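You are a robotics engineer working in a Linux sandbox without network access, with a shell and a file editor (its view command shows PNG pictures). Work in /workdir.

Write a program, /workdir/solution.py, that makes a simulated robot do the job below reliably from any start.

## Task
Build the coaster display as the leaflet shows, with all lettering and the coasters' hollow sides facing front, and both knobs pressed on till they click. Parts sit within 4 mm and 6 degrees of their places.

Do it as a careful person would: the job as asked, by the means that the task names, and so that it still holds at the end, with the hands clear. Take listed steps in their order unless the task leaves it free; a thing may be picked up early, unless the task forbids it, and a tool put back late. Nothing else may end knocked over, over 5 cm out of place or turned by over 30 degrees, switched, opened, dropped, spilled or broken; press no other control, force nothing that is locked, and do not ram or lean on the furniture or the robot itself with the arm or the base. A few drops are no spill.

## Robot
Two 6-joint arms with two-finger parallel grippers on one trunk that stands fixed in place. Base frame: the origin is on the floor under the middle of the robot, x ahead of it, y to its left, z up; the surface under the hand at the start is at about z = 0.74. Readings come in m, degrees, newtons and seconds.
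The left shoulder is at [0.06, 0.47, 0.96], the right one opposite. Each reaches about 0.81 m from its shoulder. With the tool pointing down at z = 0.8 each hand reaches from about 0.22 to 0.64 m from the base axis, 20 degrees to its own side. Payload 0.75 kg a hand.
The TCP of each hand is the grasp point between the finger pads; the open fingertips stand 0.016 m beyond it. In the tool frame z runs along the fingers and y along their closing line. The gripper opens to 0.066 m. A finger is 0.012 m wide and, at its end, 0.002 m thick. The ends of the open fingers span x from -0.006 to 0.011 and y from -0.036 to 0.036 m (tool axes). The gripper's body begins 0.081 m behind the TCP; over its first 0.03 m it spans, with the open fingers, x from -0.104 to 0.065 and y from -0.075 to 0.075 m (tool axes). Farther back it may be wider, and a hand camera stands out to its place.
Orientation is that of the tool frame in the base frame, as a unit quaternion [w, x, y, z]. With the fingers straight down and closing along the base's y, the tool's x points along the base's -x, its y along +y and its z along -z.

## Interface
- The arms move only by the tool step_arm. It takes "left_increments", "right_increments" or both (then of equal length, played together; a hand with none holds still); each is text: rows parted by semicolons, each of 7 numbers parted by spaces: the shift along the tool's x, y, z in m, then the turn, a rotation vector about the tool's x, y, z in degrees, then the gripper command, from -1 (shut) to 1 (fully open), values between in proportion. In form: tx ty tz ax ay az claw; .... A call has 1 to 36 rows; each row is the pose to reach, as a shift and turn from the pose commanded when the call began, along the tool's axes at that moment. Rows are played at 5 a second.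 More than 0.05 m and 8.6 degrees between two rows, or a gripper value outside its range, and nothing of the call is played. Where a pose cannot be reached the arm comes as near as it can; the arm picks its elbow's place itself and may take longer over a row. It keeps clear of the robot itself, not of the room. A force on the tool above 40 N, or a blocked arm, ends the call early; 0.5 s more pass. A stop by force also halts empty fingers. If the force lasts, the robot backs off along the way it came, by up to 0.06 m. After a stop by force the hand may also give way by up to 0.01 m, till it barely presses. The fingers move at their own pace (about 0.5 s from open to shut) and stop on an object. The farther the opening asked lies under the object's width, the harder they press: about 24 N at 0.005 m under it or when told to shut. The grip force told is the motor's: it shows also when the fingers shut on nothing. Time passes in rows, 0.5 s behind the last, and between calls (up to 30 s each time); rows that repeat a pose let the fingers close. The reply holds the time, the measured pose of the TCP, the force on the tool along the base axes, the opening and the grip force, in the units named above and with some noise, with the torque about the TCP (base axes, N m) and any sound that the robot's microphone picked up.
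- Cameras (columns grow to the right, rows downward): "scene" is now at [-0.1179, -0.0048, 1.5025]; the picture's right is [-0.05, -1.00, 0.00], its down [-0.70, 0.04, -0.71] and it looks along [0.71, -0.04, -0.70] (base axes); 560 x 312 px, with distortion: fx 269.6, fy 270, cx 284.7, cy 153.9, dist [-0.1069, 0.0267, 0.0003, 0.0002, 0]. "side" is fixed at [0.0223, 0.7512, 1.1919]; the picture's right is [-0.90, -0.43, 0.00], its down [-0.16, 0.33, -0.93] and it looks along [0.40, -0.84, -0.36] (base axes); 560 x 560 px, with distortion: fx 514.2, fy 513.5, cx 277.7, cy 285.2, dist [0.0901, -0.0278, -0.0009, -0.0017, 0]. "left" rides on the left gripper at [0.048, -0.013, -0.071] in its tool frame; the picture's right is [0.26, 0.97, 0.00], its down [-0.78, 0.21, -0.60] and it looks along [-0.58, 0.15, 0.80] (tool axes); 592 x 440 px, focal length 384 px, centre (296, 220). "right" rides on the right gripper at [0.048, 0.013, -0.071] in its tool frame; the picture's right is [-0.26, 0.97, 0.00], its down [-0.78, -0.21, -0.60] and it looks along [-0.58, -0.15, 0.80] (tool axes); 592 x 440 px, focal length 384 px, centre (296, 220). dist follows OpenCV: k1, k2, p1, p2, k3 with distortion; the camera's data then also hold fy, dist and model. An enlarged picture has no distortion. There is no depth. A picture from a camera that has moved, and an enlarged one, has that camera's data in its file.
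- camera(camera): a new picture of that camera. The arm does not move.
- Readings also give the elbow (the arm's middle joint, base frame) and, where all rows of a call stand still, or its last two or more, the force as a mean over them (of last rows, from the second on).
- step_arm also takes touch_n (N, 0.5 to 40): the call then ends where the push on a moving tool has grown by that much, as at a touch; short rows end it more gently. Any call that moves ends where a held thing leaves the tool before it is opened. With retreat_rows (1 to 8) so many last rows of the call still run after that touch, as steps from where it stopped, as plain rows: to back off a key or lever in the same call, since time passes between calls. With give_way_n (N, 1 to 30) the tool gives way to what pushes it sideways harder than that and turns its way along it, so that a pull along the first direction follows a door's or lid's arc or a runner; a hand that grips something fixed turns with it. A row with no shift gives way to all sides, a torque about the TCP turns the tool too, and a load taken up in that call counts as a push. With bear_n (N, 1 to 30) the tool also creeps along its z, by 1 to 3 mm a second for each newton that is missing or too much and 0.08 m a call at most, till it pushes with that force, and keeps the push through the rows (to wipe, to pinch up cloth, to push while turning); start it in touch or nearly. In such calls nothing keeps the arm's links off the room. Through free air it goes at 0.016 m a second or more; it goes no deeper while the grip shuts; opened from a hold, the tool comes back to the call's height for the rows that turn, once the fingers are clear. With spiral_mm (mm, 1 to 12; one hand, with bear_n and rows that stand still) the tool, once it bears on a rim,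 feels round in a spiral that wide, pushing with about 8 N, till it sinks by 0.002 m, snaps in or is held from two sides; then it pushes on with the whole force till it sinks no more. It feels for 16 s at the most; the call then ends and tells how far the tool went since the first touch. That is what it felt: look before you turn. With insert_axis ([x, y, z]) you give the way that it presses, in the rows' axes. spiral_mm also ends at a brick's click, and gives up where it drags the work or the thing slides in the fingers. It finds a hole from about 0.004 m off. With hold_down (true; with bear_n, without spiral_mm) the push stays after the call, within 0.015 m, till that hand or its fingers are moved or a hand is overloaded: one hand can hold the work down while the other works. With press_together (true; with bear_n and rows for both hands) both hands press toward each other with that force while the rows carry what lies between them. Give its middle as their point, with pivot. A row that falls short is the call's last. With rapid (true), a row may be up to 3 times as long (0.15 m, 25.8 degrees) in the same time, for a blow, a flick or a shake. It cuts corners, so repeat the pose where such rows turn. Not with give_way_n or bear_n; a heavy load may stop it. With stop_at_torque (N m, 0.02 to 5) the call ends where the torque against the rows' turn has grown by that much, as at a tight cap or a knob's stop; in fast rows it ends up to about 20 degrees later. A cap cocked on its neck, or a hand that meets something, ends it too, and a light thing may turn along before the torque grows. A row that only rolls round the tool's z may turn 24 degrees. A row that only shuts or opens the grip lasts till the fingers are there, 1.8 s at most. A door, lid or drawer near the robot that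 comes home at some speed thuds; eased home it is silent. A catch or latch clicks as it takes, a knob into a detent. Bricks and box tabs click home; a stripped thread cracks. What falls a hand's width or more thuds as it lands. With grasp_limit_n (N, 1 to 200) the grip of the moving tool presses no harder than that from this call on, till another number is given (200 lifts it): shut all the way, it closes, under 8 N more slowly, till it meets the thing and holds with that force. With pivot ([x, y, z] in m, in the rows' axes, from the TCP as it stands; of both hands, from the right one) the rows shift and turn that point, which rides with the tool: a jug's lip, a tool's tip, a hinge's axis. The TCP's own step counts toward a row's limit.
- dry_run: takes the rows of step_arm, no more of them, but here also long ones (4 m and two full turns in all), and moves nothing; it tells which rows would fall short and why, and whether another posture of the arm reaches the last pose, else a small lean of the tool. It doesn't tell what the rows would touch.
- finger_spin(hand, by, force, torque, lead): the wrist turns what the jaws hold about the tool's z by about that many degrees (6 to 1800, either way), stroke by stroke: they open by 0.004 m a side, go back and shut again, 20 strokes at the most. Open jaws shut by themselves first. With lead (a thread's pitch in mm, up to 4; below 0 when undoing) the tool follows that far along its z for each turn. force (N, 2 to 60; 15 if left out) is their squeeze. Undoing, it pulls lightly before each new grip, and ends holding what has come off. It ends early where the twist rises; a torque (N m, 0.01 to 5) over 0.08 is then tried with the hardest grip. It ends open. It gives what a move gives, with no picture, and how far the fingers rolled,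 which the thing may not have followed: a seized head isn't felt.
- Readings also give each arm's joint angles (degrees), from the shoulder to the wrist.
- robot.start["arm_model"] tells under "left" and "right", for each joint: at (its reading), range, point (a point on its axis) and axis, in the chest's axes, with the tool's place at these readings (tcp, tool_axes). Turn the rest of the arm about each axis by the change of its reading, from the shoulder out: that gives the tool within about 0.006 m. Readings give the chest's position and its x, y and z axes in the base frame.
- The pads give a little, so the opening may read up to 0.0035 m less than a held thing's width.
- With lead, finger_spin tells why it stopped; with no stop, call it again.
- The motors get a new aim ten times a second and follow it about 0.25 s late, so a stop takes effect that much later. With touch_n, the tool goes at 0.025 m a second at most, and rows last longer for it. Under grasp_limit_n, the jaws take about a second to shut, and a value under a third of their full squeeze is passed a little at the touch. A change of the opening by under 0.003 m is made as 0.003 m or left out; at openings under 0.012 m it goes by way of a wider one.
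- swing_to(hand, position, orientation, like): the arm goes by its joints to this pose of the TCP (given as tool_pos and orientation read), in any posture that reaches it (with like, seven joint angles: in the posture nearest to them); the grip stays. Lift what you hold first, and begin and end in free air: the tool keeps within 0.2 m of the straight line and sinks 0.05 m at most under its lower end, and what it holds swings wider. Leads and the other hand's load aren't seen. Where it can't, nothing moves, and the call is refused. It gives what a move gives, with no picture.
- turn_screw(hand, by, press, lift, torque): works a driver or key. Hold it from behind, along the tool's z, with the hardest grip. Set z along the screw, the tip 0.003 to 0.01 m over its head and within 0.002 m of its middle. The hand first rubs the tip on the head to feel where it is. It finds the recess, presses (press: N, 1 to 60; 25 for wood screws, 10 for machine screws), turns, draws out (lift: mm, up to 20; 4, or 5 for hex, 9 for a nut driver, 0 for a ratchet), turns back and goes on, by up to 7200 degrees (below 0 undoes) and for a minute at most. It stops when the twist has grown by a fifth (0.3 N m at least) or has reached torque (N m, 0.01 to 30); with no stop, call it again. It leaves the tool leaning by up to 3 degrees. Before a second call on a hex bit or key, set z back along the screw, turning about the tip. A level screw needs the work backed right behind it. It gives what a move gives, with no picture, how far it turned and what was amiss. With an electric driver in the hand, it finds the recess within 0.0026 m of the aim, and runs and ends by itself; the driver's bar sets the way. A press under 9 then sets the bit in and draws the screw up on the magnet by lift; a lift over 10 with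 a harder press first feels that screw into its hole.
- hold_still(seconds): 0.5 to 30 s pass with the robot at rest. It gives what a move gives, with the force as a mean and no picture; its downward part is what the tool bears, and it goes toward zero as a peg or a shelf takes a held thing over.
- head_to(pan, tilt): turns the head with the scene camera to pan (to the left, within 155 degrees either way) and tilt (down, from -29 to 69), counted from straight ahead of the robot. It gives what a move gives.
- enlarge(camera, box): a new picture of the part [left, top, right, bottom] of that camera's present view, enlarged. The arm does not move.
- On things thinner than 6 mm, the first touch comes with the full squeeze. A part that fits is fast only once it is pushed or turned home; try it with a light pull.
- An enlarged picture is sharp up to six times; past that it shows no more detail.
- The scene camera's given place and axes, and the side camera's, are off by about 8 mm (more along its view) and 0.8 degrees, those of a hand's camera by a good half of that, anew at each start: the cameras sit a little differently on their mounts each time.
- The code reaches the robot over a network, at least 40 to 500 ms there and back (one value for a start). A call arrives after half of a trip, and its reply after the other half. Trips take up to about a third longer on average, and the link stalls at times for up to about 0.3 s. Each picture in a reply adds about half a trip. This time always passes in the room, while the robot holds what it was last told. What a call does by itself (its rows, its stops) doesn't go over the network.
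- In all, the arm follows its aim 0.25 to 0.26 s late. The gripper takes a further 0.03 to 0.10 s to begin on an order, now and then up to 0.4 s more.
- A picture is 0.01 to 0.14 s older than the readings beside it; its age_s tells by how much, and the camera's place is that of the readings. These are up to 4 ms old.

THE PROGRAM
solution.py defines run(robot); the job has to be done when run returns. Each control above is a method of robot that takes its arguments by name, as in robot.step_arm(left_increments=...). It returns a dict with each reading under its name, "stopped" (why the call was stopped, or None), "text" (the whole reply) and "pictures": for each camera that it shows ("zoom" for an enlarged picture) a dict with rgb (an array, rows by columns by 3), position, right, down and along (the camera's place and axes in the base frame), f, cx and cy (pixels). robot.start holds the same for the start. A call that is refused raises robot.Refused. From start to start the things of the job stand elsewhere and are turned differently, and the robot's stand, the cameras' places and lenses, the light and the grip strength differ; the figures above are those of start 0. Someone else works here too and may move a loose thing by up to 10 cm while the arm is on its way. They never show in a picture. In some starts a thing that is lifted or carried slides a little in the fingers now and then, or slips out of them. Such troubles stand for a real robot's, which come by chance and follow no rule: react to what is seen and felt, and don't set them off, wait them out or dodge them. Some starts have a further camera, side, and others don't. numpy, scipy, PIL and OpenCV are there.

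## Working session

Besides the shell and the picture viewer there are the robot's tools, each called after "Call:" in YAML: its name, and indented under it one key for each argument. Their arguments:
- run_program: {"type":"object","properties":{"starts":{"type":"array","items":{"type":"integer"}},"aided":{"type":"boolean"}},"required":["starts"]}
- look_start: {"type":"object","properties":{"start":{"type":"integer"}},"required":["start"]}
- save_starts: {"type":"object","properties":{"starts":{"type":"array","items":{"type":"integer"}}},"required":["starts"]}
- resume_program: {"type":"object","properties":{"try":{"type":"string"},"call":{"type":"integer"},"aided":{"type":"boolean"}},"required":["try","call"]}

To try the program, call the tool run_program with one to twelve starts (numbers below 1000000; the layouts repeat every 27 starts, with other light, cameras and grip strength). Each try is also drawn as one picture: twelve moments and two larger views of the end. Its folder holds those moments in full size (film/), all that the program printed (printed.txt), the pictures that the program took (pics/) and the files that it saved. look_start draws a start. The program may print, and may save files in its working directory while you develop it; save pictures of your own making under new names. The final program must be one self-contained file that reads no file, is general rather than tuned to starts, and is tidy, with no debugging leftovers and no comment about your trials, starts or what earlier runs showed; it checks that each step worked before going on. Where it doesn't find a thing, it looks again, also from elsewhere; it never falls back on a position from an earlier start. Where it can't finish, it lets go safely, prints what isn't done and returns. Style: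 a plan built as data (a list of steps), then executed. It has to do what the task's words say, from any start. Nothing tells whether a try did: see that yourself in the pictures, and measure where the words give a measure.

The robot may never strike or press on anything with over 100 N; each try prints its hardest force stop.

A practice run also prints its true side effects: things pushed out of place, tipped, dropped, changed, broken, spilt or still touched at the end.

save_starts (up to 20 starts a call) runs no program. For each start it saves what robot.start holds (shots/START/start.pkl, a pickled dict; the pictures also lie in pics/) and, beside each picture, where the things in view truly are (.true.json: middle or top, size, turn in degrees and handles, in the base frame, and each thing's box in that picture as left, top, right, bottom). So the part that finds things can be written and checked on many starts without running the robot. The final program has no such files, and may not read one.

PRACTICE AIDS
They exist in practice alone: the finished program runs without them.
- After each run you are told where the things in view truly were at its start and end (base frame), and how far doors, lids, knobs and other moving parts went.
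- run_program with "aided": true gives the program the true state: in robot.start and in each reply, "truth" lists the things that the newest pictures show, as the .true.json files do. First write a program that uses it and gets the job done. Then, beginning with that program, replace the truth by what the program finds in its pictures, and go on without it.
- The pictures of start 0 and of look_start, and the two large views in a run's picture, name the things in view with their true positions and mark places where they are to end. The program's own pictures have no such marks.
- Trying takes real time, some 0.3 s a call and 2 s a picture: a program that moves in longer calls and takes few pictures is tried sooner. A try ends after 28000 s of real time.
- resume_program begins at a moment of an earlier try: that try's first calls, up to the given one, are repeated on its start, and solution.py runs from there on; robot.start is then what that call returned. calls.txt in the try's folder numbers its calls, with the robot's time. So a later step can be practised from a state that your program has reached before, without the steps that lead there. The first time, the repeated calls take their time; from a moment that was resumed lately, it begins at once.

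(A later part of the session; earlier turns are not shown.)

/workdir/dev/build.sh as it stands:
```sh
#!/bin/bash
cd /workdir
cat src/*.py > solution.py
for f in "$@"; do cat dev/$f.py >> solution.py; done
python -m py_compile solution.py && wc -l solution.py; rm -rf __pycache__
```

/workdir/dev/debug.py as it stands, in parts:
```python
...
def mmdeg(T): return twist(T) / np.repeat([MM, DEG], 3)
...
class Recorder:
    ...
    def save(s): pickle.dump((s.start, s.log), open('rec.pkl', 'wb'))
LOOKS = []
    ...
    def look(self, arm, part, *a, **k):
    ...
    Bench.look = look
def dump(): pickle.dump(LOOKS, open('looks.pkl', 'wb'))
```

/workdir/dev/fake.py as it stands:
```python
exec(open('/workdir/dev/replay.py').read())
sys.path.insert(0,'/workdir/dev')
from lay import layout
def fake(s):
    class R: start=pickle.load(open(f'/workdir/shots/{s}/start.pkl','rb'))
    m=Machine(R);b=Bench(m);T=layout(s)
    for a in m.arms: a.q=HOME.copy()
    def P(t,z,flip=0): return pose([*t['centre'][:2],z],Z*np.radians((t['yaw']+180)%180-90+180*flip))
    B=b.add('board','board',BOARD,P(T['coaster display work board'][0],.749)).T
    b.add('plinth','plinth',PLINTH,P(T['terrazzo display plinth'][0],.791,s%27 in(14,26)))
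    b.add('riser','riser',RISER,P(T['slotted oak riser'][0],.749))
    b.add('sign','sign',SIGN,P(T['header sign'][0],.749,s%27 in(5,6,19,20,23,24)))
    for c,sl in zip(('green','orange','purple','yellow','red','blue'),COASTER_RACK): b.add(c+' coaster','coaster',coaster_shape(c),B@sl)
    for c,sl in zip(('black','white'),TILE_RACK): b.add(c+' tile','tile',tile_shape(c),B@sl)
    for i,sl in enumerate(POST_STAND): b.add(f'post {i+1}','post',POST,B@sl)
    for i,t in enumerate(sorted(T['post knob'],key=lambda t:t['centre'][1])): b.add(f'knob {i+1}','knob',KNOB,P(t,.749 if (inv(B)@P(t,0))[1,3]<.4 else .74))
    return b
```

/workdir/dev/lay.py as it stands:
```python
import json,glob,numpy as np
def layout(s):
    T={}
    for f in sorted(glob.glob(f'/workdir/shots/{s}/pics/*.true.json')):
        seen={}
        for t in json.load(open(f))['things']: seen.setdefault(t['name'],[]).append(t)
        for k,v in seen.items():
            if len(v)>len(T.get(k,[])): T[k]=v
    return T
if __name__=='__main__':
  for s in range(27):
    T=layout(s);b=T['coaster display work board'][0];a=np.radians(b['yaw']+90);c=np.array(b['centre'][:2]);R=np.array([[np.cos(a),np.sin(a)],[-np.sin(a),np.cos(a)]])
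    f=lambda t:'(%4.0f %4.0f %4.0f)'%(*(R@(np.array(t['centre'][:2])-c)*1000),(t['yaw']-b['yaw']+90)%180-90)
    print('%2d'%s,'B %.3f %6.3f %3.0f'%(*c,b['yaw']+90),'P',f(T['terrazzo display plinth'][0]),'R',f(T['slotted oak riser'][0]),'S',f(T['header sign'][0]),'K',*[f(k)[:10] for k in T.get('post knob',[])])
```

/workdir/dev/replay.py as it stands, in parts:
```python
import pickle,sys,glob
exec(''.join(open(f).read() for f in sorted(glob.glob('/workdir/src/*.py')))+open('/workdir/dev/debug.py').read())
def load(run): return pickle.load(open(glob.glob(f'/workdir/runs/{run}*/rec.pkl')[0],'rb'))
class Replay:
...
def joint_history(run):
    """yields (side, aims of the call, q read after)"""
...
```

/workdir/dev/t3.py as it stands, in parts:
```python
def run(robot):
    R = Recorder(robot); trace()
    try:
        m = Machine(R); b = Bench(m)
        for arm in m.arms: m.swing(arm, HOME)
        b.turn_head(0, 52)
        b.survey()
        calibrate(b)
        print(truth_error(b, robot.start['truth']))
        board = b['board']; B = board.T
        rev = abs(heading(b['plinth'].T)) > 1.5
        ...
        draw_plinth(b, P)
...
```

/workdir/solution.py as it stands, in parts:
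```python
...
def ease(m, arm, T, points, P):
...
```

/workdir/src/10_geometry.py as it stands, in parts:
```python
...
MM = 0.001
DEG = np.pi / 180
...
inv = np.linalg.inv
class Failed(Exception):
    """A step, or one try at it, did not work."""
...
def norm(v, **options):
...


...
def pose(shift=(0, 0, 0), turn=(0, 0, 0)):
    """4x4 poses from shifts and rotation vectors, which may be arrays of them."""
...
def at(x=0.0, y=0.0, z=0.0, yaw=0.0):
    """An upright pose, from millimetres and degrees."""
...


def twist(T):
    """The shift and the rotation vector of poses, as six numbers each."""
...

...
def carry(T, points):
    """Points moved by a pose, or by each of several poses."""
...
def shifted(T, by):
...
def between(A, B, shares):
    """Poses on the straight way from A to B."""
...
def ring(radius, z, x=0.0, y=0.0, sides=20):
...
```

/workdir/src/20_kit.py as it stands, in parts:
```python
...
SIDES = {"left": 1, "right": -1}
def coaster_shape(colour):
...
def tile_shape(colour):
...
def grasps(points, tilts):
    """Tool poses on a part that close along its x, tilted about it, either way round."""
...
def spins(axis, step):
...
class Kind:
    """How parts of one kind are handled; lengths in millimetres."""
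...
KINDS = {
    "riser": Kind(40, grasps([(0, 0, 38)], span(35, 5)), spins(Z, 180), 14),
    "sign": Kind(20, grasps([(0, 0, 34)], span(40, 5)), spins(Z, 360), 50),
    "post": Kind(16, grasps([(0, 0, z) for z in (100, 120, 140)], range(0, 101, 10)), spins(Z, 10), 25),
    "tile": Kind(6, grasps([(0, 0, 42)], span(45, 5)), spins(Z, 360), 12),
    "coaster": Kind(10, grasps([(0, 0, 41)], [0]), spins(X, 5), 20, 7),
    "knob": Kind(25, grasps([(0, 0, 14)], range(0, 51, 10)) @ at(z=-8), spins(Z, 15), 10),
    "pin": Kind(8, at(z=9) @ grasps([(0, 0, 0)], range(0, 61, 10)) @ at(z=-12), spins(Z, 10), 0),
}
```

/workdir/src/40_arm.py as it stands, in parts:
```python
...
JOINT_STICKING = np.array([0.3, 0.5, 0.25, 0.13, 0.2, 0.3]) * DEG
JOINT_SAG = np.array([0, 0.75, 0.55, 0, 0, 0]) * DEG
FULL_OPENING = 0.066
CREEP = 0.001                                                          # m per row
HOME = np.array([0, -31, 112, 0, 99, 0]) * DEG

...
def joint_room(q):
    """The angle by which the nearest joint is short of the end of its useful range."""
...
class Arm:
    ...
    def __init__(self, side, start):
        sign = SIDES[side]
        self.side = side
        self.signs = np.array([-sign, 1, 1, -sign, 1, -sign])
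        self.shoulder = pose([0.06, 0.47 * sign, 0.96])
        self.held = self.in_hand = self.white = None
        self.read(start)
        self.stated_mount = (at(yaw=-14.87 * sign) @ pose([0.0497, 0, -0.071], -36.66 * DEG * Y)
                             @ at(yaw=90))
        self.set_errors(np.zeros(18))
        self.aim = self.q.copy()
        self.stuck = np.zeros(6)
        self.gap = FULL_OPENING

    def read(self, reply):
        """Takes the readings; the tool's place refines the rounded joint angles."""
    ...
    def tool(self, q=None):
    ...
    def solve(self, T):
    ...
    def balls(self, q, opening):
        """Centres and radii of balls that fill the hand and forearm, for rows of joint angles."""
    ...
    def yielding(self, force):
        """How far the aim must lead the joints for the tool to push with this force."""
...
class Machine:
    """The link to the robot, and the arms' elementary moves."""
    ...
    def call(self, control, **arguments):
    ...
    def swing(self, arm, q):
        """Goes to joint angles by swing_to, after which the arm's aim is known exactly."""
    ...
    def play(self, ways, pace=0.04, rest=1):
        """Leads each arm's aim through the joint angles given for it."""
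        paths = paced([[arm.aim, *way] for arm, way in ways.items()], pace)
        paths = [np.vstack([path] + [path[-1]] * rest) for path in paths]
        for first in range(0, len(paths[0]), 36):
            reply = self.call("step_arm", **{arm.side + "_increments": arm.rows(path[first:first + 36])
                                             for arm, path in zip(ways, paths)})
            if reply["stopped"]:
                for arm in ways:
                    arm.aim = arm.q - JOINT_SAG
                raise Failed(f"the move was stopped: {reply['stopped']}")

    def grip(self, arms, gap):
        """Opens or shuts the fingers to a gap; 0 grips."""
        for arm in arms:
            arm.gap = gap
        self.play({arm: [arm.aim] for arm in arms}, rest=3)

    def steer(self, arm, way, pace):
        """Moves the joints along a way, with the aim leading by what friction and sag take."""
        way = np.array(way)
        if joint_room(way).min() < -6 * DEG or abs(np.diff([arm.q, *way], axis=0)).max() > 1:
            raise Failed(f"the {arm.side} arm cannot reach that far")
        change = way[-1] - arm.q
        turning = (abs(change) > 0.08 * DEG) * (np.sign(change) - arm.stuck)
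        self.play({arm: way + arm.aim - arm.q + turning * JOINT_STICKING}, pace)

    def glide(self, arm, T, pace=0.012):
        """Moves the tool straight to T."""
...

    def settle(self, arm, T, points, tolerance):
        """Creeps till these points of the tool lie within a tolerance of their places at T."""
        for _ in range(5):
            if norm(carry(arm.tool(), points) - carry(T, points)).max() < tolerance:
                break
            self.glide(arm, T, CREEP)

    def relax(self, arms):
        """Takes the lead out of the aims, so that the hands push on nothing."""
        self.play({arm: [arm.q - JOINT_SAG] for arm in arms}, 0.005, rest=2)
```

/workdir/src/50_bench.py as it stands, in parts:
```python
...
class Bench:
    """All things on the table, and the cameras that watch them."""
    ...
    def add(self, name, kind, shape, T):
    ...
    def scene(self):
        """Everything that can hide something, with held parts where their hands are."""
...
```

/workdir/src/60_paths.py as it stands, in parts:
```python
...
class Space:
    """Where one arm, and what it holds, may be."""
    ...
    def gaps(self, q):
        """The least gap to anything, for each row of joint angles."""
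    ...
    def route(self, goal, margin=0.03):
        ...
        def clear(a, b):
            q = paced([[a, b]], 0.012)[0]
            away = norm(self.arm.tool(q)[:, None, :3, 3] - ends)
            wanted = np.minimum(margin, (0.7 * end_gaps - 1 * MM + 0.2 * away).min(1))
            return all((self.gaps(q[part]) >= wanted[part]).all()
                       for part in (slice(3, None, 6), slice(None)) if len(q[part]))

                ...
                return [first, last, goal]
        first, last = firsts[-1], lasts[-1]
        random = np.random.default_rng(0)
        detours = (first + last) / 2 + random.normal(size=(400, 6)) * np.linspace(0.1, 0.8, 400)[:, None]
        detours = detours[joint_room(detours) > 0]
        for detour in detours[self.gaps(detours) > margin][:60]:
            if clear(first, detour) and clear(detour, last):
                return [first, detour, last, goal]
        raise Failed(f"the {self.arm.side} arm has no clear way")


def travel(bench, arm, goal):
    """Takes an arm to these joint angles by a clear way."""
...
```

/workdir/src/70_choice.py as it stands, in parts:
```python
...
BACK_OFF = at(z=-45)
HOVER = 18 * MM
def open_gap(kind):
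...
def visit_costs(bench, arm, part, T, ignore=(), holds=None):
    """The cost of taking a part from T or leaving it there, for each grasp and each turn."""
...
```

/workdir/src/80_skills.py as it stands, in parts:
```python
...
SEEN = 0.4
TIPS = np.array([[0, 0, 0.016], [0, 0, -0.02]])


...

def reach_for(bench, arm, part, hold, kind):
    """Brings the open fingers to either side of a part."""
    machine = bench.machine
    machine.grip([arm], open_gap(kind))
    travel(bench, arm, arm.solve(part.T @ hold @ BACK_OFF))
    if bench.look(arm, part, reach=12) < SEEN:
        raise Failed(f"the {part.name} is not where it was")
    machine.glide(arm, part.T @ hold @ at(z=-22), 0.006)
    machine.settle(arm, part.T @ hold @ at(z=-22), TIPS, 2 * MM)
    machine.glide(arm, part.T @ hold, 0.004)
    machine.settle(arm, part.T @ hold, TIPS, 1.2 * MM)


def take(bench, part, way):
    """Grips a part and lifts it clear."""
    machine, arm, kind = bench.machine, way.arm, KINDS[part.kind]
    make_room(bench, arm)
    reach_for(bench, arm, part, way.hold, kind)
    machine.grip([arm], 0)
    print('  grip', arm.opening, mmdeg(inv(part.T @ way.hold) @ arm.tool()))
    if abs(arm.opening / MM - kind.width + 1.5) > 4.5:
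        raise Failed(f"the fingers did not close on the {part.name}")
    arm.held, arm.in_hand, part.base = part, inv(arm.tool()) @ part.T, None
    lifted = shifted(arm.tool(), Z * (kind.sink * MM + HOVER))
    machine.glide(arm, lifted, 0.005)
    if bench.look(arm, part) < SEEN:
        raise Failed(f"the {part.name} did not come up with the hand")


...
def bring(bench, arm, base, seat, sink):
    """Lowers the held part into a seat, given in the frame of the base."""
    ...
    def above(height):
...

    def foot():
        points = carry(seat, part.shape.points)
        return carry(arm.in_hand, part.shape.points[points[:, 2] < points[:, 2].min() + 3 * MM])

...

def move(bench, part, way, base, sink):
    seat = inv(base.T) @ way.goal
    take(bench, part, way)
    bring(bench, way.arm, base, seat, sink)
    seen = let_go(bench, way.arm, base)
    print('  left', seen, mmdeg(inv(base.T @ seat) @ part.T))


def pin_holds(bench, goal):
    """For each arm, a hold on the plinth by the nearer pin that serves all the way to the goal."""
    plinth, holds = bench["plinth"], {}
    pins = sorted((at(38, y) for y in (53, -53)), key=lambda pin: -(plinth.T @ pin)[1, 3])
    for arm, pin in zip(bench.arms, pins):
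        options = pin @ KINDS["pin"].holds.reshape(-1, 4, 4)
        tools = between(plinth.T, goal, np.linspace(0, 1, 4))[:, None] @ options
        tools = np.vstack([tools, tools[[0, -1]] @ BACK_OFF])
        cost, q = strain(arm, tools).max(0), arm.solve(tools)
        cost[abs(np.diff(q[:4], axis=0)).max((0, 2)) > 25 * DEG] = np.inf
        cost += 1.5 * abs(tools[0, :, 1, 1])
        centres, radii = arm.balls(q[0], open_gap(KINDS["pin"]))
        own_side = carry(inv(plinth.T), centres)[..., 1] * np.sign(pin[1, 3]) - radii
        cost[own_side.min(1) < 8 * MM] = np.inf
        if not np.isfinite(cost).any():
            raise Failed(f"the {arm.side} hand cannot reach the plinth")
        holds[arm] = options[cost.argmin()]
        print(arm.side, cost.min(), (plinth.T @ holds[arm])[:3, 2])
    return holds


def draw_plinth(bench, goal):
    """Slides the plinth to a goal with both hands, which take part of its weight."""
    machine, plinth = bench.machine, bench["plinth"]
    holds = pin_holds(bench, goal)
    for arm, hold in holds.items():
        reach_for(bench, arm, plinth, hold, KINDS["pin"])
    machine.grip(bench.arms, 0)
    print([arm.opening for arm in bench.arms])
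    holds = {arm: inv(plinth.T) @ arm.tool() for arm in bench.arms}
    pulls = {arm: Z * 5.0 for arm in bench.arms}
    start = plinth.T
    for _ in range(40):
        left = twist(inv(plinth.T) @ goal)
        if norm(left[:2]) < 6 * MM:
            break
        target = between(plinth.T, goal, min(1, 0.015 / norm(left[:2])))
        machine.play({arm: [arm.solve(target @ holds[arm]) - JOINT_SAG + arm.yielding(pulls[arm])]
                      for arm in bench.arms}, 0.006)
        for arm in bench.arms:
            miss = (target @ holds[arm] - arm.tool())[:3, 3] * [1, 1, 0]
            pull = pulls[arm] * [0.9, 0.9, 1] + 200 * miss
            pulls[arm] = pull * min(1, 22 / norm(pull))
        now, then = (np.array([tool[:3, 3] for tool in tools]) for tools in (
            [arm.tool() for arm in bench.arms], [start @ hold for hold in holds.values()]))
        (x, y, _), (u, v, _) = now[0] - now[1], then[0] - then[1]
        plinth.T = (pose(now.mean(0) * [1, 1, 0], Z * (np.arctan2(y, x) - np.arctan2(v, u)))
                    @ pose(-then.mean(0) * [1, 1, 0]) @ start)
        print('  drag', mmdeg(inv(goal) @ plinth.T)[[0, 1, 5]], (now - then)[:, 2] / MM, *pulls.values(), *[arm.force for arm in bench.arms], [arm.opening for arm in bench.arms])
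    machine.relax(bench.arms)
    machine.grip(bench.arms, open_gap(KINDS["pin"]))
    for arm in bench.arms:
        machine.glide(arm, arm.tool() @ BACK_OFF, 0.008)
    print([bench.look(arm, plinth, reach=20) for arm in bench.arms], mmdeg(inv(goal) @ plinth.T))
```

Call:
run_program:
  starts: [2]
  aided: true

```text
start 2: the program ran to its end; ended at 704 s after 436 calls; force stops 0; side effects: none; picture: runs/014_start2/film.png
truly, at the start (base frame, m): terrazzo display plinth middle [0.501, 0.001, 0.777], turned -89.0 degrees; slotted oak riser middle [0.376, -0.001, 0.771], turned -89.0 degrees; purple display coaster middle [0.394, -0.321, 0.8], turned -89.0 degrees; blue display coaster middle [0.556, -0.302, 0.8], turned -89.0 degrees; green display coaster middle [0.286, -0.323, 0.8], turned -89.0 degrees; yellow display coaster middle [0.448, -0.304, 0.8], turned -89.0 degrees; orange display coaster middle [0.34, -0.306, 0.8], turned -89.0 degrees; red display coaster middle [0.502, -0.319, 0.8], turned -89.0 degrees; sign post middle [0.525, 0.342, 0.852], turned -89.0 degrees; sign post middle [0.526, 0.272, 0.852], turned -89.0 degrees; header sign middle [0.296, -0.002, 0.769], turned -89.0 degrees; black price tile middle [0.346, 0.303, 0.774], turned -89.0 degrees; white price tile middle [0.286, 0.302, 0.774], turned -89.0 degrees; post knob middle [0.435, 0.34, 0.762], turned -89.0 degrees; post knob middle [0.418, 0.241, 0.762], turned -166.0 degrees; coaster display work board middle [0.416, 0.0, 0.753], turned -89.0 degrees
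truly, at the end (base frame, m): terrazzo display plinth middle [0.501, 0.001, 0.777], turned -89.0 degrees; slotted oak riser middle [0.376, -0.001, 0.771], turned -89.0 degrees; purple display coaster middle [0.394, -0.321, 0.8], turned -89.0 degrees; blue display coaster middle [0.556, -0.302, 0.8], turned -89.0 degrees; green display coaster middle [0.286, -0.323, 0.8], turned -89.0 degrees; yellow display coaster middle [0.448, -0.304, 0.8], turned -89.0 degrees; orange display coaster middle [0.34, -0.306, 0.8], turned -89.0 degrees; red display coaster middle [0.502, -0.319, 0.8], turned -89.0 degrees; sign post middle [0.525, 0.342, 0.852], turned -89.0 degrees; sign post middle [0.526, 0.272, 0.852], turned -89.0 degrees; header sign middle [0.296, -0.002, 0.769], turned -89.0 degrees; black price tile middle [0.346, 0.303, 0.774], turned -89.0 degrees; white price tile middle [0.286, 0.302, 0.774], turned -89.0 degrees; post knob middle [0.435, 0.34, 0.762], turned -89.0 degrees; post knob middle [0.418, 0.241, 0.762], turned -166.0 degrees
glide lat by step [1.16 2.25 1.87 1.42 1.68 1.91 1.66] by pose [1.89 1.44 2.29 0.72 1.4  1.92 2.04 1.11] max 3.2 z 1.8 rot 0.4
base lat by step [1.38 1.85 1.88 1.23 1.82 1.28 1.81] by pose [1.59 1.96 1.89 0.65 1.54 1.8  1.69 0.83] max 3.3 z 1.9 rot 0.5
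pulse.6 lat by step [1.34 1.47 1.58 1.59 1.13 1.64 1.46] by pose [0.93 2.17 1.11 0.27 2.54 1.45 1.13 0.76] max 3.2 z 1.8 rot 0.4
g.7 lat by step [2.41 1.55 1.87 1.55 1.26 1.73 1.58] by pose [1.78 2.29 1.76 0.27 1.21 1.99 1.31 0.41] max 3.2 z 2.1 rot 0.5
free1 lat by step [1.47 2.24 2.18 1.66 1.4  1.41 1.43] by pose [1.28 1.7  2.39 0.42 1.22 1.69 1.51 0.66] max 3.5 z 1.8 rot 0.5
n5 lat by step [2.33 2.25 1.76 1.1  1.05 0.91 0.97] by pose [1.   1.11 1.46 0.5  0.65 0.79 1.36 0.81] max 2.4 z 1.7 rot 0.4
```

```bash
cd /workdir && cat > dev/y.py <<'E'
exec(open('dev/replay.py').read())
H=list(joint_history(sys.argv[1]))
prev={}
out=[]
for s,old,aims,q,r in H:
    if s in prev:
        out.append((s,len(aims),(aims[-1]-old)/DEG,(q-prev[s])/DEG,(aims[-1]-q)/DEG,(aims[max(-2,-len(aims))]-prev[s])/DEG))
    prev[s]=q
f=lambda v:' '.join('%5.2f'%x for x in v)
for o in out[int(sys.argv[2]):int(sys.argv[3])]: print(o[0][0],'%2d'%o[1],'daim',f(o[2]),'| dq',f(o[3]),'| lead',f(o[4]),'| pulse',f(o[5][[0,5]]))
E
python dev/y.py 014 53 71;python dev/y.py 014 98 107
```

```text
l  9 daim -6.29  8.68 -17.31 -6.94 -3.11 -6.09 | dq -6.81  7.29 -17.28 -6.70 -3.36 -6.20 | lead  0.50 -0.35 -0.59 -0.30 -0.12  0.17 | pulse -6.30 -6.03
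l  8 daim  0.50 -1.09  3.70 -0.49 -3.19  0.83 | dq  0.55  0.21  3.39 -0.32 -3.02  0.50 | lead  0.46 -1.65 -0.27 -0.48 -0.29  0.50 | pulse  1.00  1.00
l  3 daim -0.04 -0.39  0.53 -0.22 -0.39  0.49 | dq  0.01 -0.02  0.12 -0.20 -0.17  0.60 | lead  0.40 -2.02  0.14 -0.51 -0.52  0.39 | pulse  0.41  0.99
l  4 daim -0.06 -0.41  1.09 -0.08 -0.83  0.04 | dq -0.00 -0.04  0.60  0.00 -0.43  0.20 | lead  0.35 -2.40  0.63 -0.59 -0.92  0.23 | pulse  0.35  0.43
l  4 daim -0.05 -0.42  1.14 -0.13 -0.99 -0.00 | dq  0.01 -0.41  1.73 -0.20 -1.58  0.00 | lead  0.29 -2.41  0.04 -0.51 -0.33  0.23 | pulse  0.30  0.23
l  2 daim -0.06 -0.04  0.04  0.02  0.01  0.15 | dq  0.00 -0.02  0.01  0.00  0.02  0.00 | lead  0.23 -2.42  0.08 -0.49 -0.34  0.38 | pulse  0.23  0.38
l  3 daim -0.06 -0.03  0.64 -0.03 -0.59  0.29 | dq  0.03 -0.03  0.63 -0.49 -0.55  0.70 | lead  0.14 -2.42  0.09 -0.03 -0.38 -0.03 | pulse  0.17  0.67
l  4 daim -0.42  0.00  0.58  0.67 -0.59 -0.86 | dq  0.02 -0.47  1.52  0.61 -1.10 -0.40 | lead -0.30 -1.95 -0.85  0.03  0.13 -0.49 | pulse -0.28 -0.89
l  7 daim -0.11  1.47 -0.89 -0.51 -0.04  0.89 | dq -0.22  0.10 -0.71 -0.01  0.39  0.00 | lead -0.19 -0.57 -1.03 -0.47 -0.31  0.40 | pulse -0.41  0.40
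l  6 daim  0.30  0.90 -6.84  0.77  6.63 -1.83 | dq  0.01  0.55 -6.76  0.21  6.03 -1.20 | lead  0.10 -0.22 -1.12  0.09  0.29 -0.23 | pulse  0.11 -1.43
l  7 daim  0.40  0.04  2.95 -0.14 -2.70  0.43 | dq  0.29  0.56  2.56 -0.01 -2.53  0.40 | lead  0.20 -0.74 -0.72 -0.05  0.12 -0.20 | pulse  0.49  0.20
l  4 daim -0.40 -1.28  0.17 -0.10  0.00  0.29 | dq -0.31 -0.10  0.41 -0.00  0.01  0.00 | lead  0.11 -1.92 -0.96 -0.14  0.10  0.09 | pulse -0.49  0.09
l  4 daim -0.01 -0.08  0.11 -0.09 -0.38  0.08 | dq  0.07 -0.13  0.41 -0.01 -0.77  0.40 | lead  0.03 -1.87 -1.26 -0.23  0.49 -0.23 | pulse  0.40  0.47
l  4 daim  0.01  0.00  0.37 -0.15 -0.21  0.19 | dq -0.00 -0.08  0.21 -0.10  0.20  0.00 | lead  0.05 -1.79 -1.10 -0.27  0.09 -0.04 | pulse  0.34 -0.04
l  4 daim -0.01 -0.00  0.88 -0.07 -1.03  0.12 | dq  0.03  0.01  0.35 -0.20 -0.97  0.00 | lead  0.01 -1.80 -0.56 -0.15  0.03  0.08 | pulse  0.33  0.08
l  4 daim  0.03 -0.00  1.10 -0.00 -0.60  0.18 | dq  0.03 -0.04  1.70  0.21 -1.08  0.30 | lead  0.00 -1.76 -1.16 -0.36  0.51 -0.04 | pulse  0.34  0.56
l  4 daim -0.03 -0.06  0.17 -0.21 -0.23  0.14 | dq  0.01 -0.04 -0.27 -0.09  0.60  0.00 | lead -0.03 -1.77 -0.72 -0.47 -0.32  0.10 | pulse -0.02  0.40
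l  4 daim -0.01 -0.00  0.97 -0.12 -1.34  0.10 | dq -0.02  0.04  0.77 -0.51 -1.59  0.20 | lead -0.03 -1.81 -0.52 -0.08 -0.07 -0.00 | pulse -0.34  0.50
l  4 daim  0.21  1.14 -6.14  0.18  6.19 -1.10 | dq  0.20  0.23 -6.42 -0.10  6.06 -1.10 | lead  0.02 -0.98  0.14  0.00 -0.27  0.07 | pulse  0.22 -1.03
l  7 daim  0.02 -1.72  3.93 -0.19 -2.94  0.75 | dq  0.00 -0.17  4.00 -0.10 -2.72  0.50 | lead  0.04 -2.53  0.07 -0.08 -0.49  0.32 | pulse  0.04  0.82
l  6 daim -0.03 -0.28 -0.58 -0.06 -0.32 -0.07 | dq -0.00 -1.03  0.71  0.10 -1.27  0.30 | lead  0.01 -1.79 -1.22 -0.25  0.46 -0.06 | pulse  0.01  0.45
l  6 daim -0.04 -0.00  1.78 -0.20 -0.66  0.27 | dq  0.02 -0.20  2.11 -0.50 -0.99  0.70 | lead -0.04 -1.58 -1.55  0.05  0.79 -0.48 | pulse -0.03  0.43
l  6 daim  0.10  1.24 -0.77 -0.00 -0.20  0.36 | dq  0.00  0.32 -1.40  0.40  0.79 -0.30 | lead  0.06 -0.66 -0.92 -0.35 -0.20  0.18 | pulse  0.27 -0.33
l  6 daim -0.06  0.56  0.83 -0.20 -0.51 -0.18 | dq -0.01  0.32  1.08 -0.30 -1.23  0.00 | lead  0.00 -0.41 -1.17 -0.25  0.52  0.00 | pulse -0.01  0.00
l  6 daim  0.01  0.07  0.20 -0.00 -0.11  0.20 | dq  0.02  0.33 -0.13 -0.20  0.21  0.30 | lead -0.01 -0.68 -0.85 -0.05  0.20 -0.10 | pulse  0.01  0.41
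l  6 daim  0.07  0.03  0.32 -0.00 -0.43  0.21 | dq  0.00  0.13  0.03 -0.10  0.03  0.30 | lead  0.06 -0.78 -0.56  0.04 -0.25 -0.19 | pulse  0.27  0.32
l  6 daim  0.03  0.11  0.44 -0.00 -0.69  0.16 | dq -0.02  0.11  0.91  0.10 -1.10  0.00 | lead  0.11 -0.78 -1.03 -0.05  0.16 -0.03 | pulse  0.30 -0.03
```

```bash
cd /workdir && cat > dev/t2.py <<'E'
LEVEL = np.array([1, 0, 0, 0, 0, 1], bool)
def step(m, arm, T, off, P):
    goal = arm.solve(T); d = goal - arm.q
    end = np.where(LEVEL, goal, goal + off)
    mid = end + LEVEL * (abs(d) > .04 * DEG * np.array([1, 1, 1, 1, 1, 4])) * np.sign(d) * JOINT_STICKING * P['pulse']
    n = P['n']; share = np.arange(1, n + 1)[:, None] / n
    rows = np.where(LEVEL, mid, arm.aim + share * (mid - arm.aim))
    m.call('step_arm', **{arm.side + '_increments': arm.rows(np.vstack([rows, end]))})
    return off + P['g'] * (goal - arm.q)
def run(robot):
    R = Recorder(robot)
    try:
        m = Machine(R)
        for arm in m.arms: m.swing(arm, HOME)
        base = dict(g=.35, pulse=.8, n=3, ilc=0)
        res = {}
        for arm in m.arms:
            s = SIDES[arm.side]; rng = np.random.default_rng(1)
            for p, t, pts in (([.40, 0, .92], 10, [[.053, 0, .04], [-.053, 0, .04]]), ([.36, -.1 * s, .92], 25, [[0, 0, .09]]), ([.40, -.17 * s, 1.0], 60, None), ([.40, 0, 1.0], 25, [[0, 0, .02]])):
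                T = pose(p, X * (np.pi - s * t * DEG)) @ pose(turn=Z * -s * np.pi / 2)
                if joint_room(arm.solve(T)) < 0: T = T @ pose(turn=Z * np.pi)
                pts = np.array(pts) if pts else carry(inv(T), np.array([p]) - Z * .12)
                for name, ch in (('g.35', {}), ('g.2', dict(g=.2)), ('n1', dict(n=1, pulse=1.2)), ('n6', dict(n=6, pulse=.7)), ('ilc', dict(ilc=1, n=6))):
                    P = {**base, **ch}; q = arm.solve(shifted(T, Z * .04))
                    m.play({arm: [q - JOINT_SAG + rng.normal(size=6) * .04 - np.array([0, .05, 0, 0, 0, 0]), q - JOINT_SAG]}, .03)
                    m.glide(arm, shifted(T, Z * .018), .003); out = []; off = arm.aim - arm.q
                    for h in (15, 12, 9, 6, 3, 0, -3):
                        G = shifted(T, Z * (0 if P['ilc'] else h * MM))
                        if P['ilc']:
                            m.play({arm: [arm.solve(shifted(G, Z * .022)) + off * ~LEVEL]}, .012, 0)
                        off = step(m, arm, G, off, {**P, 'g': .6} if P['ilc'] else P)
                        e = (carry(arm.tool(), pts) - carry(G, pts)) / MM
                        out.append([norm(e[:, :2]).max(), abs(e[:, 2].mean()), norm(twist(inv(G) @ arm.tool())[3:]) / DEG])
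                    res.setdefault(name, []).append(out)
            m.play({arm: [HOME]})
        for k, v in res.items():
            v = np.array(v); print(k, 'lat by step', np.sqrt((v[..., 0] ** 2).mean(0)), 'by pose', np.sqrt((v[:, 3:, 0] ** 2).mean(1)), 'max %.1f z %.1f rot %.1f' % (v[:, 3:, 0].max(), v[:, 3:, 1].mean(), v[:, 3:, 2].mean()))
    finally: R.save()
E
dev/build.sh debug t2
```

```text
1461 solution.py
```

Call:
run_program:
  starts: [2]
  aided: true

```text
start 2: the program ran to its end; ended at 703 s after 420 calls; force stops 0; side effects: none; picture: runs/015_start2/film.png
truly, at the start (base frame, m): terrazzo display plinth middle [0.501, 0.001, 0.777], turned -89.0 degrees; slotted oak riser middle [0.376, -0.001, 0.771], turned -89.0 degrees; purple display coaster middle [0.394, -0.321, 0.8], turned -89.0 degrees; blue display coaster middle [0.556, -0.302, 0.8], turned -89.0 degrees; green display coaster middle [0.286, -0.323, 0.8], turned -89.0 degrees; yellow display coaster middle [0.448, -0.304, 0.8], turned -89.0 degrees; orange display coaster middle [0.34, -0.306, 0.8], turned -89.0 degrees; red display coaster middle [0.502, -0.319, 0.8], turned -89.0 degrees; sign post middle [0.525, 0.342, 0.852], turned -89.0 degrees; sign post middle [0.526, 0.272, 0.852], turned -89.0 degrees; header sign middle [0.296, -0.002, 0.769], turned -89.0 degrees; black price tile middle [0.346, 0.303, 0.774], turned -89.0 degrees; white price tile middle [0.286, 0.302, 0.774], turned -89.0 degrees; post knob middle [0.435, 0.34, 0.762], turned -89.0 degrees; post knob middle [0.418, 0.241, 0.762], turned -166.0 degrees; coaster display work board middle [0.416, 0.0, 0.753], turned -89.0 degrees
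truly, at the end (base frame, m): terrazzo display plinth middle [0.501, 0.001, 0.777], turned -89.0 degrees; slotted oak riser middle [0.376, -0.001, 0.771], turned -89.0 degrees; purple display coaster middle [0.394, -0.321, 0.8], turned -89.0 degrees; blue display coaster middle [0.556, -0.302, 0.8], turned -89.0 degrees; green display coaster middle [0.286, -0.323, 0.8], turned -89.0 degrees; yellow display coaster middle [0.448, -0.304, 0.8], turned -89.0 degrees; orange display coaster middle [0.34, -0.306, 0.8], turned -89.0 degrees; red display coaster middle [0.502, -0.319, 0.8], turned -89.0 degrees; sign post middle [0.525, 0.342, 0.852], turned -89.0 degrees; sign post middle [0.526, 0.272, 0.852], turned -89.0 degrees; header sign middle [0.296, -0.002, 0.769], turned -89.0 degrees; black price tile middle [0.346, 0.303, 0.774], turned -89.0 degrees; white price tile middle [0.286, 0.302, 0.774], turned -89.0 degrees; post knob middle [0.435, 0.34, 0.762], turned -89.0 degrees; post knob middle [0.418, 0.241, 0.762], turned -166.0 degrees
g.35 lat by step [1.12 1.24 1.42 0.71 0.83 1.39 1.2 ] by pose [0.78 1.63 1.1  0.56 1.   1.48 0.66 0.86] max 2.5 z 2.0 rot 0.3
g.2 lat by step [1.35 1.21 1.02 0.67 0.86 0.82 0.71] by pose [0.63 0.71 0.81 0.72 0.76 0.82 1.07 0.49] max 1.6 z 1.6 rot 0.3
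n1 lat by step [2.07 2.18 1.52 1.48 1.56 1.27 1.08] by pose [1.16 0.74 2.43 0.67 1.51 1.57 0.96 0.97] max 3.3 z 1.6 rot 0.4
n6 lat by step [1.35 0.85 1.04 0.91 1.09 0.91 1.31] by pose [1.03 0.85 1.48 0.33 1.06 0.9  1.04 1.42] max 2.2 z 2.0 rot 0.3
ilc lat by step [1.46 1.51 1.1  0.96 1.6  1.68 1.29] by pose [1.67 1.4  1.17 0.55 1.1  2.35 1.53 0.69] max 4.0 z 3.2 rot 0.4
```

```bash
cd /workdir && python - <<'E'
p='src/40_arm.py';s=open(p).read()
old=s[s.index("    def settle(self"):s.index("    def relax(self")]
new='''    def creep(self, arm, T, learning=0.2):
        """Goes on a short way from a glide, precisely.

        The joints that bear weight keep their lead, which is learnt slowly, as they move in jerks.
        The others get a brief push and are then left at ease.
        """
        goal = arm.solve(T)
        end = goal + arm.lead * ~LEVEL_JOINTS
        wanted = abs(goal - arm.q) > 0.13 * JOINT_STICKING * [1, 1, 1, 1, 1, 4]
        pushed = end + 0.8 * JOINT_STICKING * np.sign(goal - arm.q) * wanted
        ramp = np.where(LEVEL_JOINTS, pushed, np.linspace(arm.aim, end, 4)[1:])
        self.send({arm: np.vstack([ramp, end])})
        arm.lead = arm.lead + learning * (goal - arm.q)

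    def push(self, arm, T, forces, pace=0.006):
        """Aims at T and adds these forces, one after the other."""
        self.play({arm: [arm.solve(T) + arm.lead * ~LEVEL_JOINTS + arm.yielding(force)
                         for force in forces]}, pace)

'''
s=s.replace(old,new)
old=s[s.index("        for first in range(0, len(paths[0]), 36):"):s.index("    def grip(self")]
new='''        for first in range(0, len(paths[0]), 36):
            self.send({arm: path[first:first + 36] for arm, path in zip(ways, paths)})

    def send(self, rows):
        reply = self.call("step_arm", **{arm.side + "_increments": arm.rows(aims) for arm, aims in rows.items()})
        if reply["stopped"]:
            for arm in rows:
                arm.aim = arm.q - JOINT_SAG
            raise Failed(f"the move was stopped: {reply['stopped']}")

'''
s=s.replace(old,new)
s=s.replace('''        self.play({arm: way + arm.aim - arm.q + turning * JOINT_STICKING}, pace)
''','''        self.play({arm: way + arm.aim - arm.q + turning * JOINT_STICKING}, pace)
        arm.lead = arm.aim - arm.q
''')
s=s.replace("        self.stuck = np.zeros(6)\n","        self.stuck, self.lead = np.zeros(6), -JOINT_SAG\n")
s=s.replace("CREEP = 0.001                                                          # m per row\n","LEVEL_JOINTS = np.array([1, 0, 0, 0, 0, 1], bool)\n")
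open(p,'w').write(s)

p='src/80_skills.py';s=open(p).read()
old=s[s.index("    machine.glide(arm, part.T @ hold @ at(z=-22), 0.006)"):s.index("def take(")]
new='''    machine.glide(arm, part.T @ hold @ at(z=-28), 0.004)
    for short in (23, 18, 13, 8, 4, 1, 0):
        machine.creep(arm, part.T @ hold @ at(z=-short), 0.3)


'''
s=s.replace(old,new).replace("TIPS = np.array([[0, 0, 0.016], [0, 0, -0.02]])\n","")
old=s[s.index("    def foot():"):s.index("def move(")]
new='''    def height():
        return (arm.tool() @ arm.in_hand - base.T @ seat)[2, 3]

    def watch():
        if bench.look(arm, part, base.T @ seat) < SEEN:
            raise Failed(f"the {part.name} is not in the hand")

    def show(tag):
        print('  ', tag, mmdeg(inv(base.T @ seat) @ arm.tool() @ arm.in_hand), arm.force)

    travel(bench, arm, arm.solve(above(sink + HOVER + 12 * MM)))
    watch()
    machine.glide(arm, above(sink + HOVER), 0.003)
    for step in (15, 12, 9, 6, 3, 1):
        machine.creep(arm, above(sink + step * MM))
        if step == 9:
            watch()
    show('entry')
    level, wiggles = sink + 1 * MM, 0
    while level > -4 * MM and wiggles < 4:
        level = max(level - (3.5 if level > sink - 10 * MM else 7) * MM, -4 * MM)
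        machine.creep(arm, above(level), 0)
        show('%.0f' % (level / MM))
        while height() > max(level + 4 * MM, 2.5 * MM) and wiggles < 4:
            wiggles += 1
            miss = (above(0) - arm.tool())[:3, 3] * [1, 1, 0]
            circle = ring(1.5 + 0.7 * wiggles, -wiggles, sides=8) + np.clip(1000 * miss, -2, 2)
            machine.push(arm, above(level), [*circle, 0 * Z])
            show('wiggle')
    watch()
    show('seen')
    return seat


def let_go(bench, arm, base, seat):
    """Opens the fingers and draws them back."""
    machine, part = bench.machine, arm.held
    bench.scene()
    machine.relax([arm])
    machine.grip([arm], open_gap(KINDS[part.kind]))
    arm.held, part.base, part.T = None, base, base.T @ seat
    machine.glide(arm, arm.tool() @ BACK_OFF, 0.008)
    return bench.look(arm, part)


'''
s=s.replace(old,new)
s=s.replace("    bring(bench, way.arm, base, seat, sink)\n    seen = let_go(bench, way.arm, base)","    seat = bring(bench, way.arm, base, seat, sink)\n    seen = let_go(bench, way.arm, base, seat)")
s=s.replace("        print('  drag', mmdeg(inv(goal) @ plinth.T)[[0, 1, 5]], (now - then)[:, 2] / MM, *pulls.values(), *[arm.force for arm in bench.arms], [arm.opening for arm in bench.arms])\n","")
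s=s.replace("if norm(left[:2]) < 6 * MM:","if norm(left[:2]) < 10 * MM:")
open(p,'w').write(s)

p='src/60_paths.py';s=open(p).read()
s=s.replace("(0.7 * end_gaps - 1 * MM + 0.2 * away)","(end_gaps - 0.3 * abs(end_gaps) - 1 * MM + 0.2 * away)")
s=s.replace('''        raise Failed(f"the {self.arm.side} arm has no clear way")''','''        print('goal', goal.tolist(), end_gaps)
        raise Failed(f"the {self.arm.side} arm has no clear way")''')
open(p,'w').write(s)

p='dev/debug.py';s=open(p).read()
s=s.replace("def dump(): pickle.dump(LOOKS, open('looks.pkl', 'wb'))","""def dump(b):
    pickle.dump(LOOKS, open('looks.pkl', 'wb'))
    pickle.dump(state_of(b), open('state.pkl', 'wb'))
def state_of(b):
    return dict(head=b.head, white=b.white, things=[(x.name, x.kind, x.T, x.base and x.base.name) for x in b.things.values()],
                arms=[{**{k: v for k, v in vars(a).items()}, 'held': a.held and a.held.name} for a in b.arms])
def restore(b, st):
    b.head, b.white = st['head'], st['white']
    for n, k, T, base in st['things']:
        b.add(n, k, coaster_shape(n.split()[0]) if k == 'coaster' else tile_shape(n.split()[0]) if k == 'tile' else globals()[k.upper()], T)
    for n, k, T, base in st['things']: b[n].base = base and b[base]
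    for a, d in zip(b.arms, st['arms']): vars(a).update(d); a.held = a.held and b[a.held]""")
open(p,'w').write(s)
p='dev/replay.py';s=open(p).read()
s+='''def bench_of(run):
    R=Replay(run);b=Bench(Machine(R));restore(b,pickle.load(open(glob.glob(f'/workdir/runs/{run}*/state.pkl')[0],'rb')));return b
'''
open(p,'w').write(s)
E
sed -i 's/dump()/dump(b)/' dev/t3.py; dev/build.sh debug t3
```

```text
1485 solution.py
```

Call:
run_program:
  starts: [2]
  aided: true

```text
start 2: the program ran to its end; ended at 244 s after 145 calls; force stops 0; side effects: none; picture: runs/016_start2/film.png
truly, at the start (base frame, m): terrazzo display plinth middle [0.501, 0.001, 0.777], turned -89.0 degrees; slotted oak riser middle [0.376, -0.001, 0.771], turned -89.0 degrees; purple display coaster middle [0.394, -0.321, 0.8], turned -89.0 degrees; blue display coaster middle [0.556, -0.302, 0.8], turned -89.0 degrees; green display coaster middle [0.286, -0.323, 0.8], turned -89.0 degrees; yellow display coaster middle [0.448, -0.304, 0.8], turned -89.0 degrees; orange display coaster middle [0.34, -0.306, 0.8], turned -89.0 degrees; red display coaster middle [0.502, -0.319, 0.8], turned -89.0 degrees; sign post middle [0.525, 0.342, 0.852], turned -89.0 degrees; sign post middle [0.526, 0.272, 0.852], turned -89.0 degrees; header sign middle [0.296, -0.002, 0.769], turned -89.0 degrees; black price tile middle [0.346, 0.303, 0.774], turned -89.0 degrees; white price tile middle [0.286, 0.302, 0.774], turned -89.0 degrees; post knob middle [0.435, 0.34, 0.762], turned -89.0 degrees; post knob middle [0.418, 0.241, 0.762], turned -166.0 degrees; coaster display work board middle [0.416, 0.0, 0.753], turned -89.0 degrees
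truly, at the end (base frame, m): terrazzo display plinth middle [0.501, 0.001, 0.777], turned -89.0 degrees; slotted oak riser middle [0.432, -0.445, 0.763], turned 1.0 degrees; purple display coaster middle [0.394, -0.321, 0.8], turned -89.0 degrees; blue display coaster middle [0.556, -0.302, 0.8], turned -89.0 degrees; green display coaster middle [0.286, -0.323, 0.8], turned -89.0 degrees; yellow display coaster middle [0.448, -0.304, 0.8], turned -89.0 degrees; orange display coaster middle [0.34, -0.306, 0.8], turned -89.0 degrees; red display coaster middle [0.502, -0.319, 0.8], turned -89.0 degrees; sign post middle [0.525, 0.342, 0.852], turned -89.0 degrees; sign post middle [0.526, 0.272, 0.852], turned -89.0 degrees; header sign middle [0.417, 0.444, 0.76], turned -179.0 degrees; black price tile middle [0.346, 0.303, 0.774], turned -89.0 degrees; white price tile middle [0.286, 0.302, 0.774], turned -89.0 degrees; post knob middle [0.435, 0.34, 0.762], turned -89.0 degrees; post knob middle [0.418, 0.241, 0.762], turned -166.0 degrees; coaster display work board middle [0.416, 0.0, 0.753], turned -89.0 degrees
sign 0.15568523555994035 0.8804549217224121
purple(1 0 -1) blueco(1 -0 -1) greenc(2 0 -1) yellow(1 0 -1) orange(1 0 -1) redcoa(2 0 -1) blackt(0 1 -0) whitet(-0 1 0) post1(1 0 -1) post2(1 -0 -0) riser(0 0 0) sign(0 -0 0) plinth(-0 0 5) knob1(0 0 0) knob2(0 0 1)
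sign left 0.15377570954806632
   look 0 sign 0.83 part [-0.04 -0.03  0.   -0.    0.    0.  ] arm [-0.24 -0.68 -0.61]
  grip 0.0195 [ 0.44 -0.4  -0.22 -0.01 -0.01  0.16]
   look 1 sign 0.98 part [-2.06  4.91 58.9   0.72  0.81  0.79] arm [ 0.28 -0.43  1.99]
   look 2 sign 1.00 part [142.63 435.59 -38.04   1.    -1.3  -90.98] arm [ 0.54 -0.45 -0.31]
   look 3 sign 0.99 part [ -3.09  -8.02 -21.8   -0.58  -0.39   0.51] arm [-0.05 -0.65 -0.36]
   entry [ 0.   -0.25  0.72  0.14 -0.01 -0.06] [ 0.6  0.1 -0.6]
   -2 [-0.21 -0.65 -0.19  0.03  0.   -0.04] [-2.1  0.5  9.3]
   -4 [-0.31 -0.64 -0.29  0.    0.01 -0.03] [-3.3  0.4 10.8]
   look 4 sign 0.99 part [ 0.36 -1.12 -8.98 -0.19  0.12 -0.06] arm [ 0.45 -0.57 -0.16]
   seen [ 0.42 -0.72 -0.21 -0.02  0.06 -0.1 ] [-3.3  0.4 10.8]
   look 5 sign 1.00 part [ 0.54 -0.9   0.   -0.    0.   -0.1 ] arm [ 0.5  -0.34  0.03]
  left 0.9981863 [ 0.46 -0.82 -0.    0.    0.   -0.11]
riser right 0.0673661480116348
   look 6 riser 1.00 part [ 0.16  0.11 -0.    0.   -0.    0.01] arm [-0.55  0.13 -0.05]
  grip 0.0398 [-1.13  0.13  1.07  0.21 -0.08  0.03]
   look 7 riser 0.98 part [-5.83 -5.92 16.69 -0.41  1.42  0.12] arm [-0.73 -0.35  0.42]
   look 8 riser 0.97 part [  58.27 -438.      5.43   -1.98   -2.13   89.82] arm [-0.76 -0.22  0.34]
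   look 9 riser 0.96 part [ -1.     5.74 -21.68   1.16  -0.01  -0.03] arm [-1.27  0.2   0.66]
   entry [-0.3   1.16  0.02  0.28  0.28 -0.05] [-0.6 -0.5 -0.9]
   -2 [-0.19  0.23 -0.77  0.07  0.07  0.1 ] [-0.2 -0.5  5.4]
   -4 [-0.19  0.18 -0.88  0.02  0.07  0.1 ] [-1.8 -0.3  8.4]
   look 10 riser 0.97 part [ -0.24  -0.37 -10.92   0.06  -0.03   0.03] arm [-0.69 -0.07  0.47]
   seen [-0.12  0.98 -0.36 -0.04  0.23 -0.05] [-1.8 -0.3  8.4]
   look 11 riser 1.00 part [ 0.21  1.24 -0.    0.   -0.   -0.09] arm [-0.87 -0.19  0.64]
  left 1.0 [ 0.08  1.09 -0.    0.    0.   -0.1 ]
left 0.23890719256882487 [ 0.01 -0.64 -0.77]
right 0.37802895679694154 [ 0.1   0.64 -0.77]
goal [-0.46652160554897704, 0.8242709675490523, 1.1662545137708435, -0.8261598275742648, 0.9347931715513683, -1.6796075486954247] [0.04 0.  ]
FAILED the left arm has no clear way
```

```bash
cd /workdir && python - <<'E'
p='src/20_kit.py';s=open(p).read()
old=s[s.index('    "pin": Kind(8'):]
new='''    "plinth": Kind(8, at(z=9) @ grasps([(0, 0, 0)], range(0, 61, 10)) @ at(z=-12),
                   np.vstack([at(38, y) @ spins(Z, 10) for y in (53, -53)]), 0),
}
'''
s=s.replace(old,new)
open(p,'w').write(s)
p='src/80_skills.py';s=open(p).read()
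old=s[s.index('def pin_holds'):s.index('def draw_plinth')]
new='''def pin_hold(bench, arm, goal):
    """A hold on the plinth, by the pin nearer to an arm, that serves all the way to the goal."""
    plinth, kind = bench["plinth"], KINDS["plinth"]
    holds = kind.holds.reshape(-1, 4, 4)
    stages = between(plinth.T, goal, np.linspace(0, 1, 4))
    cost = np.max([visit_costs(bench, arm, plinth, T, holds=holds) for T in stages], axis=0)
    q = arm.solve(stages[:, None] @ holds)
    cost[abs(np.diff(q, axis=0)).max((0, 2)) > 25 * DEG] = np.inf
    centres, radii = arm.balls(q[0], open_gap(kind))
    from_middle = (centres - plinth.middle) @ plinth.T[:3, 1] * np.sign(plinth.T[1, 1]) * SIDES[arm.side]
    cost[(from_middle - radii).min(1) < 8 * MM] = np.inf
    if not np.isfinite(cost).any():
        raise Failed(f"the {arm.side} hand cannot reach the plinth")
    hold = holds[(cost + 1.5 * abs(holds[:, 1, 1])).argmin()]
    print(arm.side, cost.min(), (plinth.T @ hold)[:3, 2])
    return hold


'''
s=s.replace(old,new)
s=s.replace("holds = pin_holds(bench, goal)","holds = {arm: pin_hold(bench, arm, goal) for arm in bench.arms}")
s=s.replace('reach_for(bench, arm, plinth, hold, KINDS["pin"])','reach_for(bench, arm, plinth, hold)').replace('KINDS["pin"]','KINDS["plinth"]')
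s=s.replace("def reach_for(bench, arm, part, hold, kind):","def reach_for(bench, arm, part, hold):").replace("machine.grip([arm], open_gap(kind))\n    travel","machine.grip([arm], open_gap(KINDS[part.kind]))\n    travel").replace("reach_for(bench, arm, part, way.hold, kind)","reach_for(bench, arm, part, way.hold)")
open(p,'w').write(s)
E
cat > dev/y.py <<'E'
exec(open('dev/replay.py').read())
b=bench_of('016');arm=b.arms[0]
g=np.array([-0.46652160554897704, 0.8242709675490523, 1.1662545137708435, -0.8261598275742648, 0.9347931715513683, -1.6796075486954247])
S=Space(b,arm);obs=S.obstacles
for o in obs:
    S.obstacles=[o];x=S.gaps(g[None])[0]
    if x<.039: print(o.name,x)
E
python dev/y.py
cat > dev/x.py <<'E'
exec(open('dev/fake.py').read())
for s in map(int,sys.argv[1:]):
    b=fake(s);B=b['board'].T
    rev=s in (14,26)
    x=max(-100,(.36-B[0,3])/MM);y=np.clip(-B[1,3]/MM,-35,35)
    P=B@at(x,y,42,180*rev)
    for n in ('sign','riser'): b[n].T=B@at(10,-505,-9,90)
    print(s)
    for a in b.arms:
        try: pin_hold(b,a,P)
        except Failed as f: print(f)
E
python dev/x.py 2 4 6 10 14 16 18 21 22 24 26
```

```text
post 1 0.0005234388597570305
plinth 0.037608372050842574
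2
left 0.1076015686036066 [ 0.1  -0.49 -0.87]
right 0.1358546751706204 [-0.01  0.64 -0.77]
4
left 1.1170419551912172 [ 0.29 -0.71 -0.64]
right 1.5975498356998852 [ 0.41  0.76 -0.5 ]
6
left 0.09068468779885644 [ 0.08 -0.49 -0.87]
the right hand cannot reach the plinth
10
left 2.6369312092278943 [ 0.3  -0.81 -0.5 ]
right 0.5276245659522656 [ 0.26  0.72 -0.64]
14
left 0.2154009731744685 [-0.08 -0.64 -0.77]
right 0.03761422523588996 [ 0.04  0.34 -0.94]
16
the left hand cannot reach the plinth
right 0.19549415778173468 [ 0.12  0.63 -0.77]
18
left 0.24854022161387715 [ 0.25 -0.72 -0.64]
right 1.8856605885115898 [ 0.31  0.81 -0.5 ]
21
left 1.0585519625350321 [ 0.38 -0.33 -0.87]
right 1.7068152322450219 [ 0.31  0.81 -0.5 ]
22
the left hand cannot reach the plinth
right 0.1585028107239765 [ 0.13  0.63 -0.77]
24
the left hand cannot reach the plinth
right 0.8031058782502561 [ 0.26  0.72 -0.64]
26
left 0.42925618849964237 [ 0.11 -0.76 -0.64]
right 0.03761422523589011 [ 0.02  0.5  -0.87]
```

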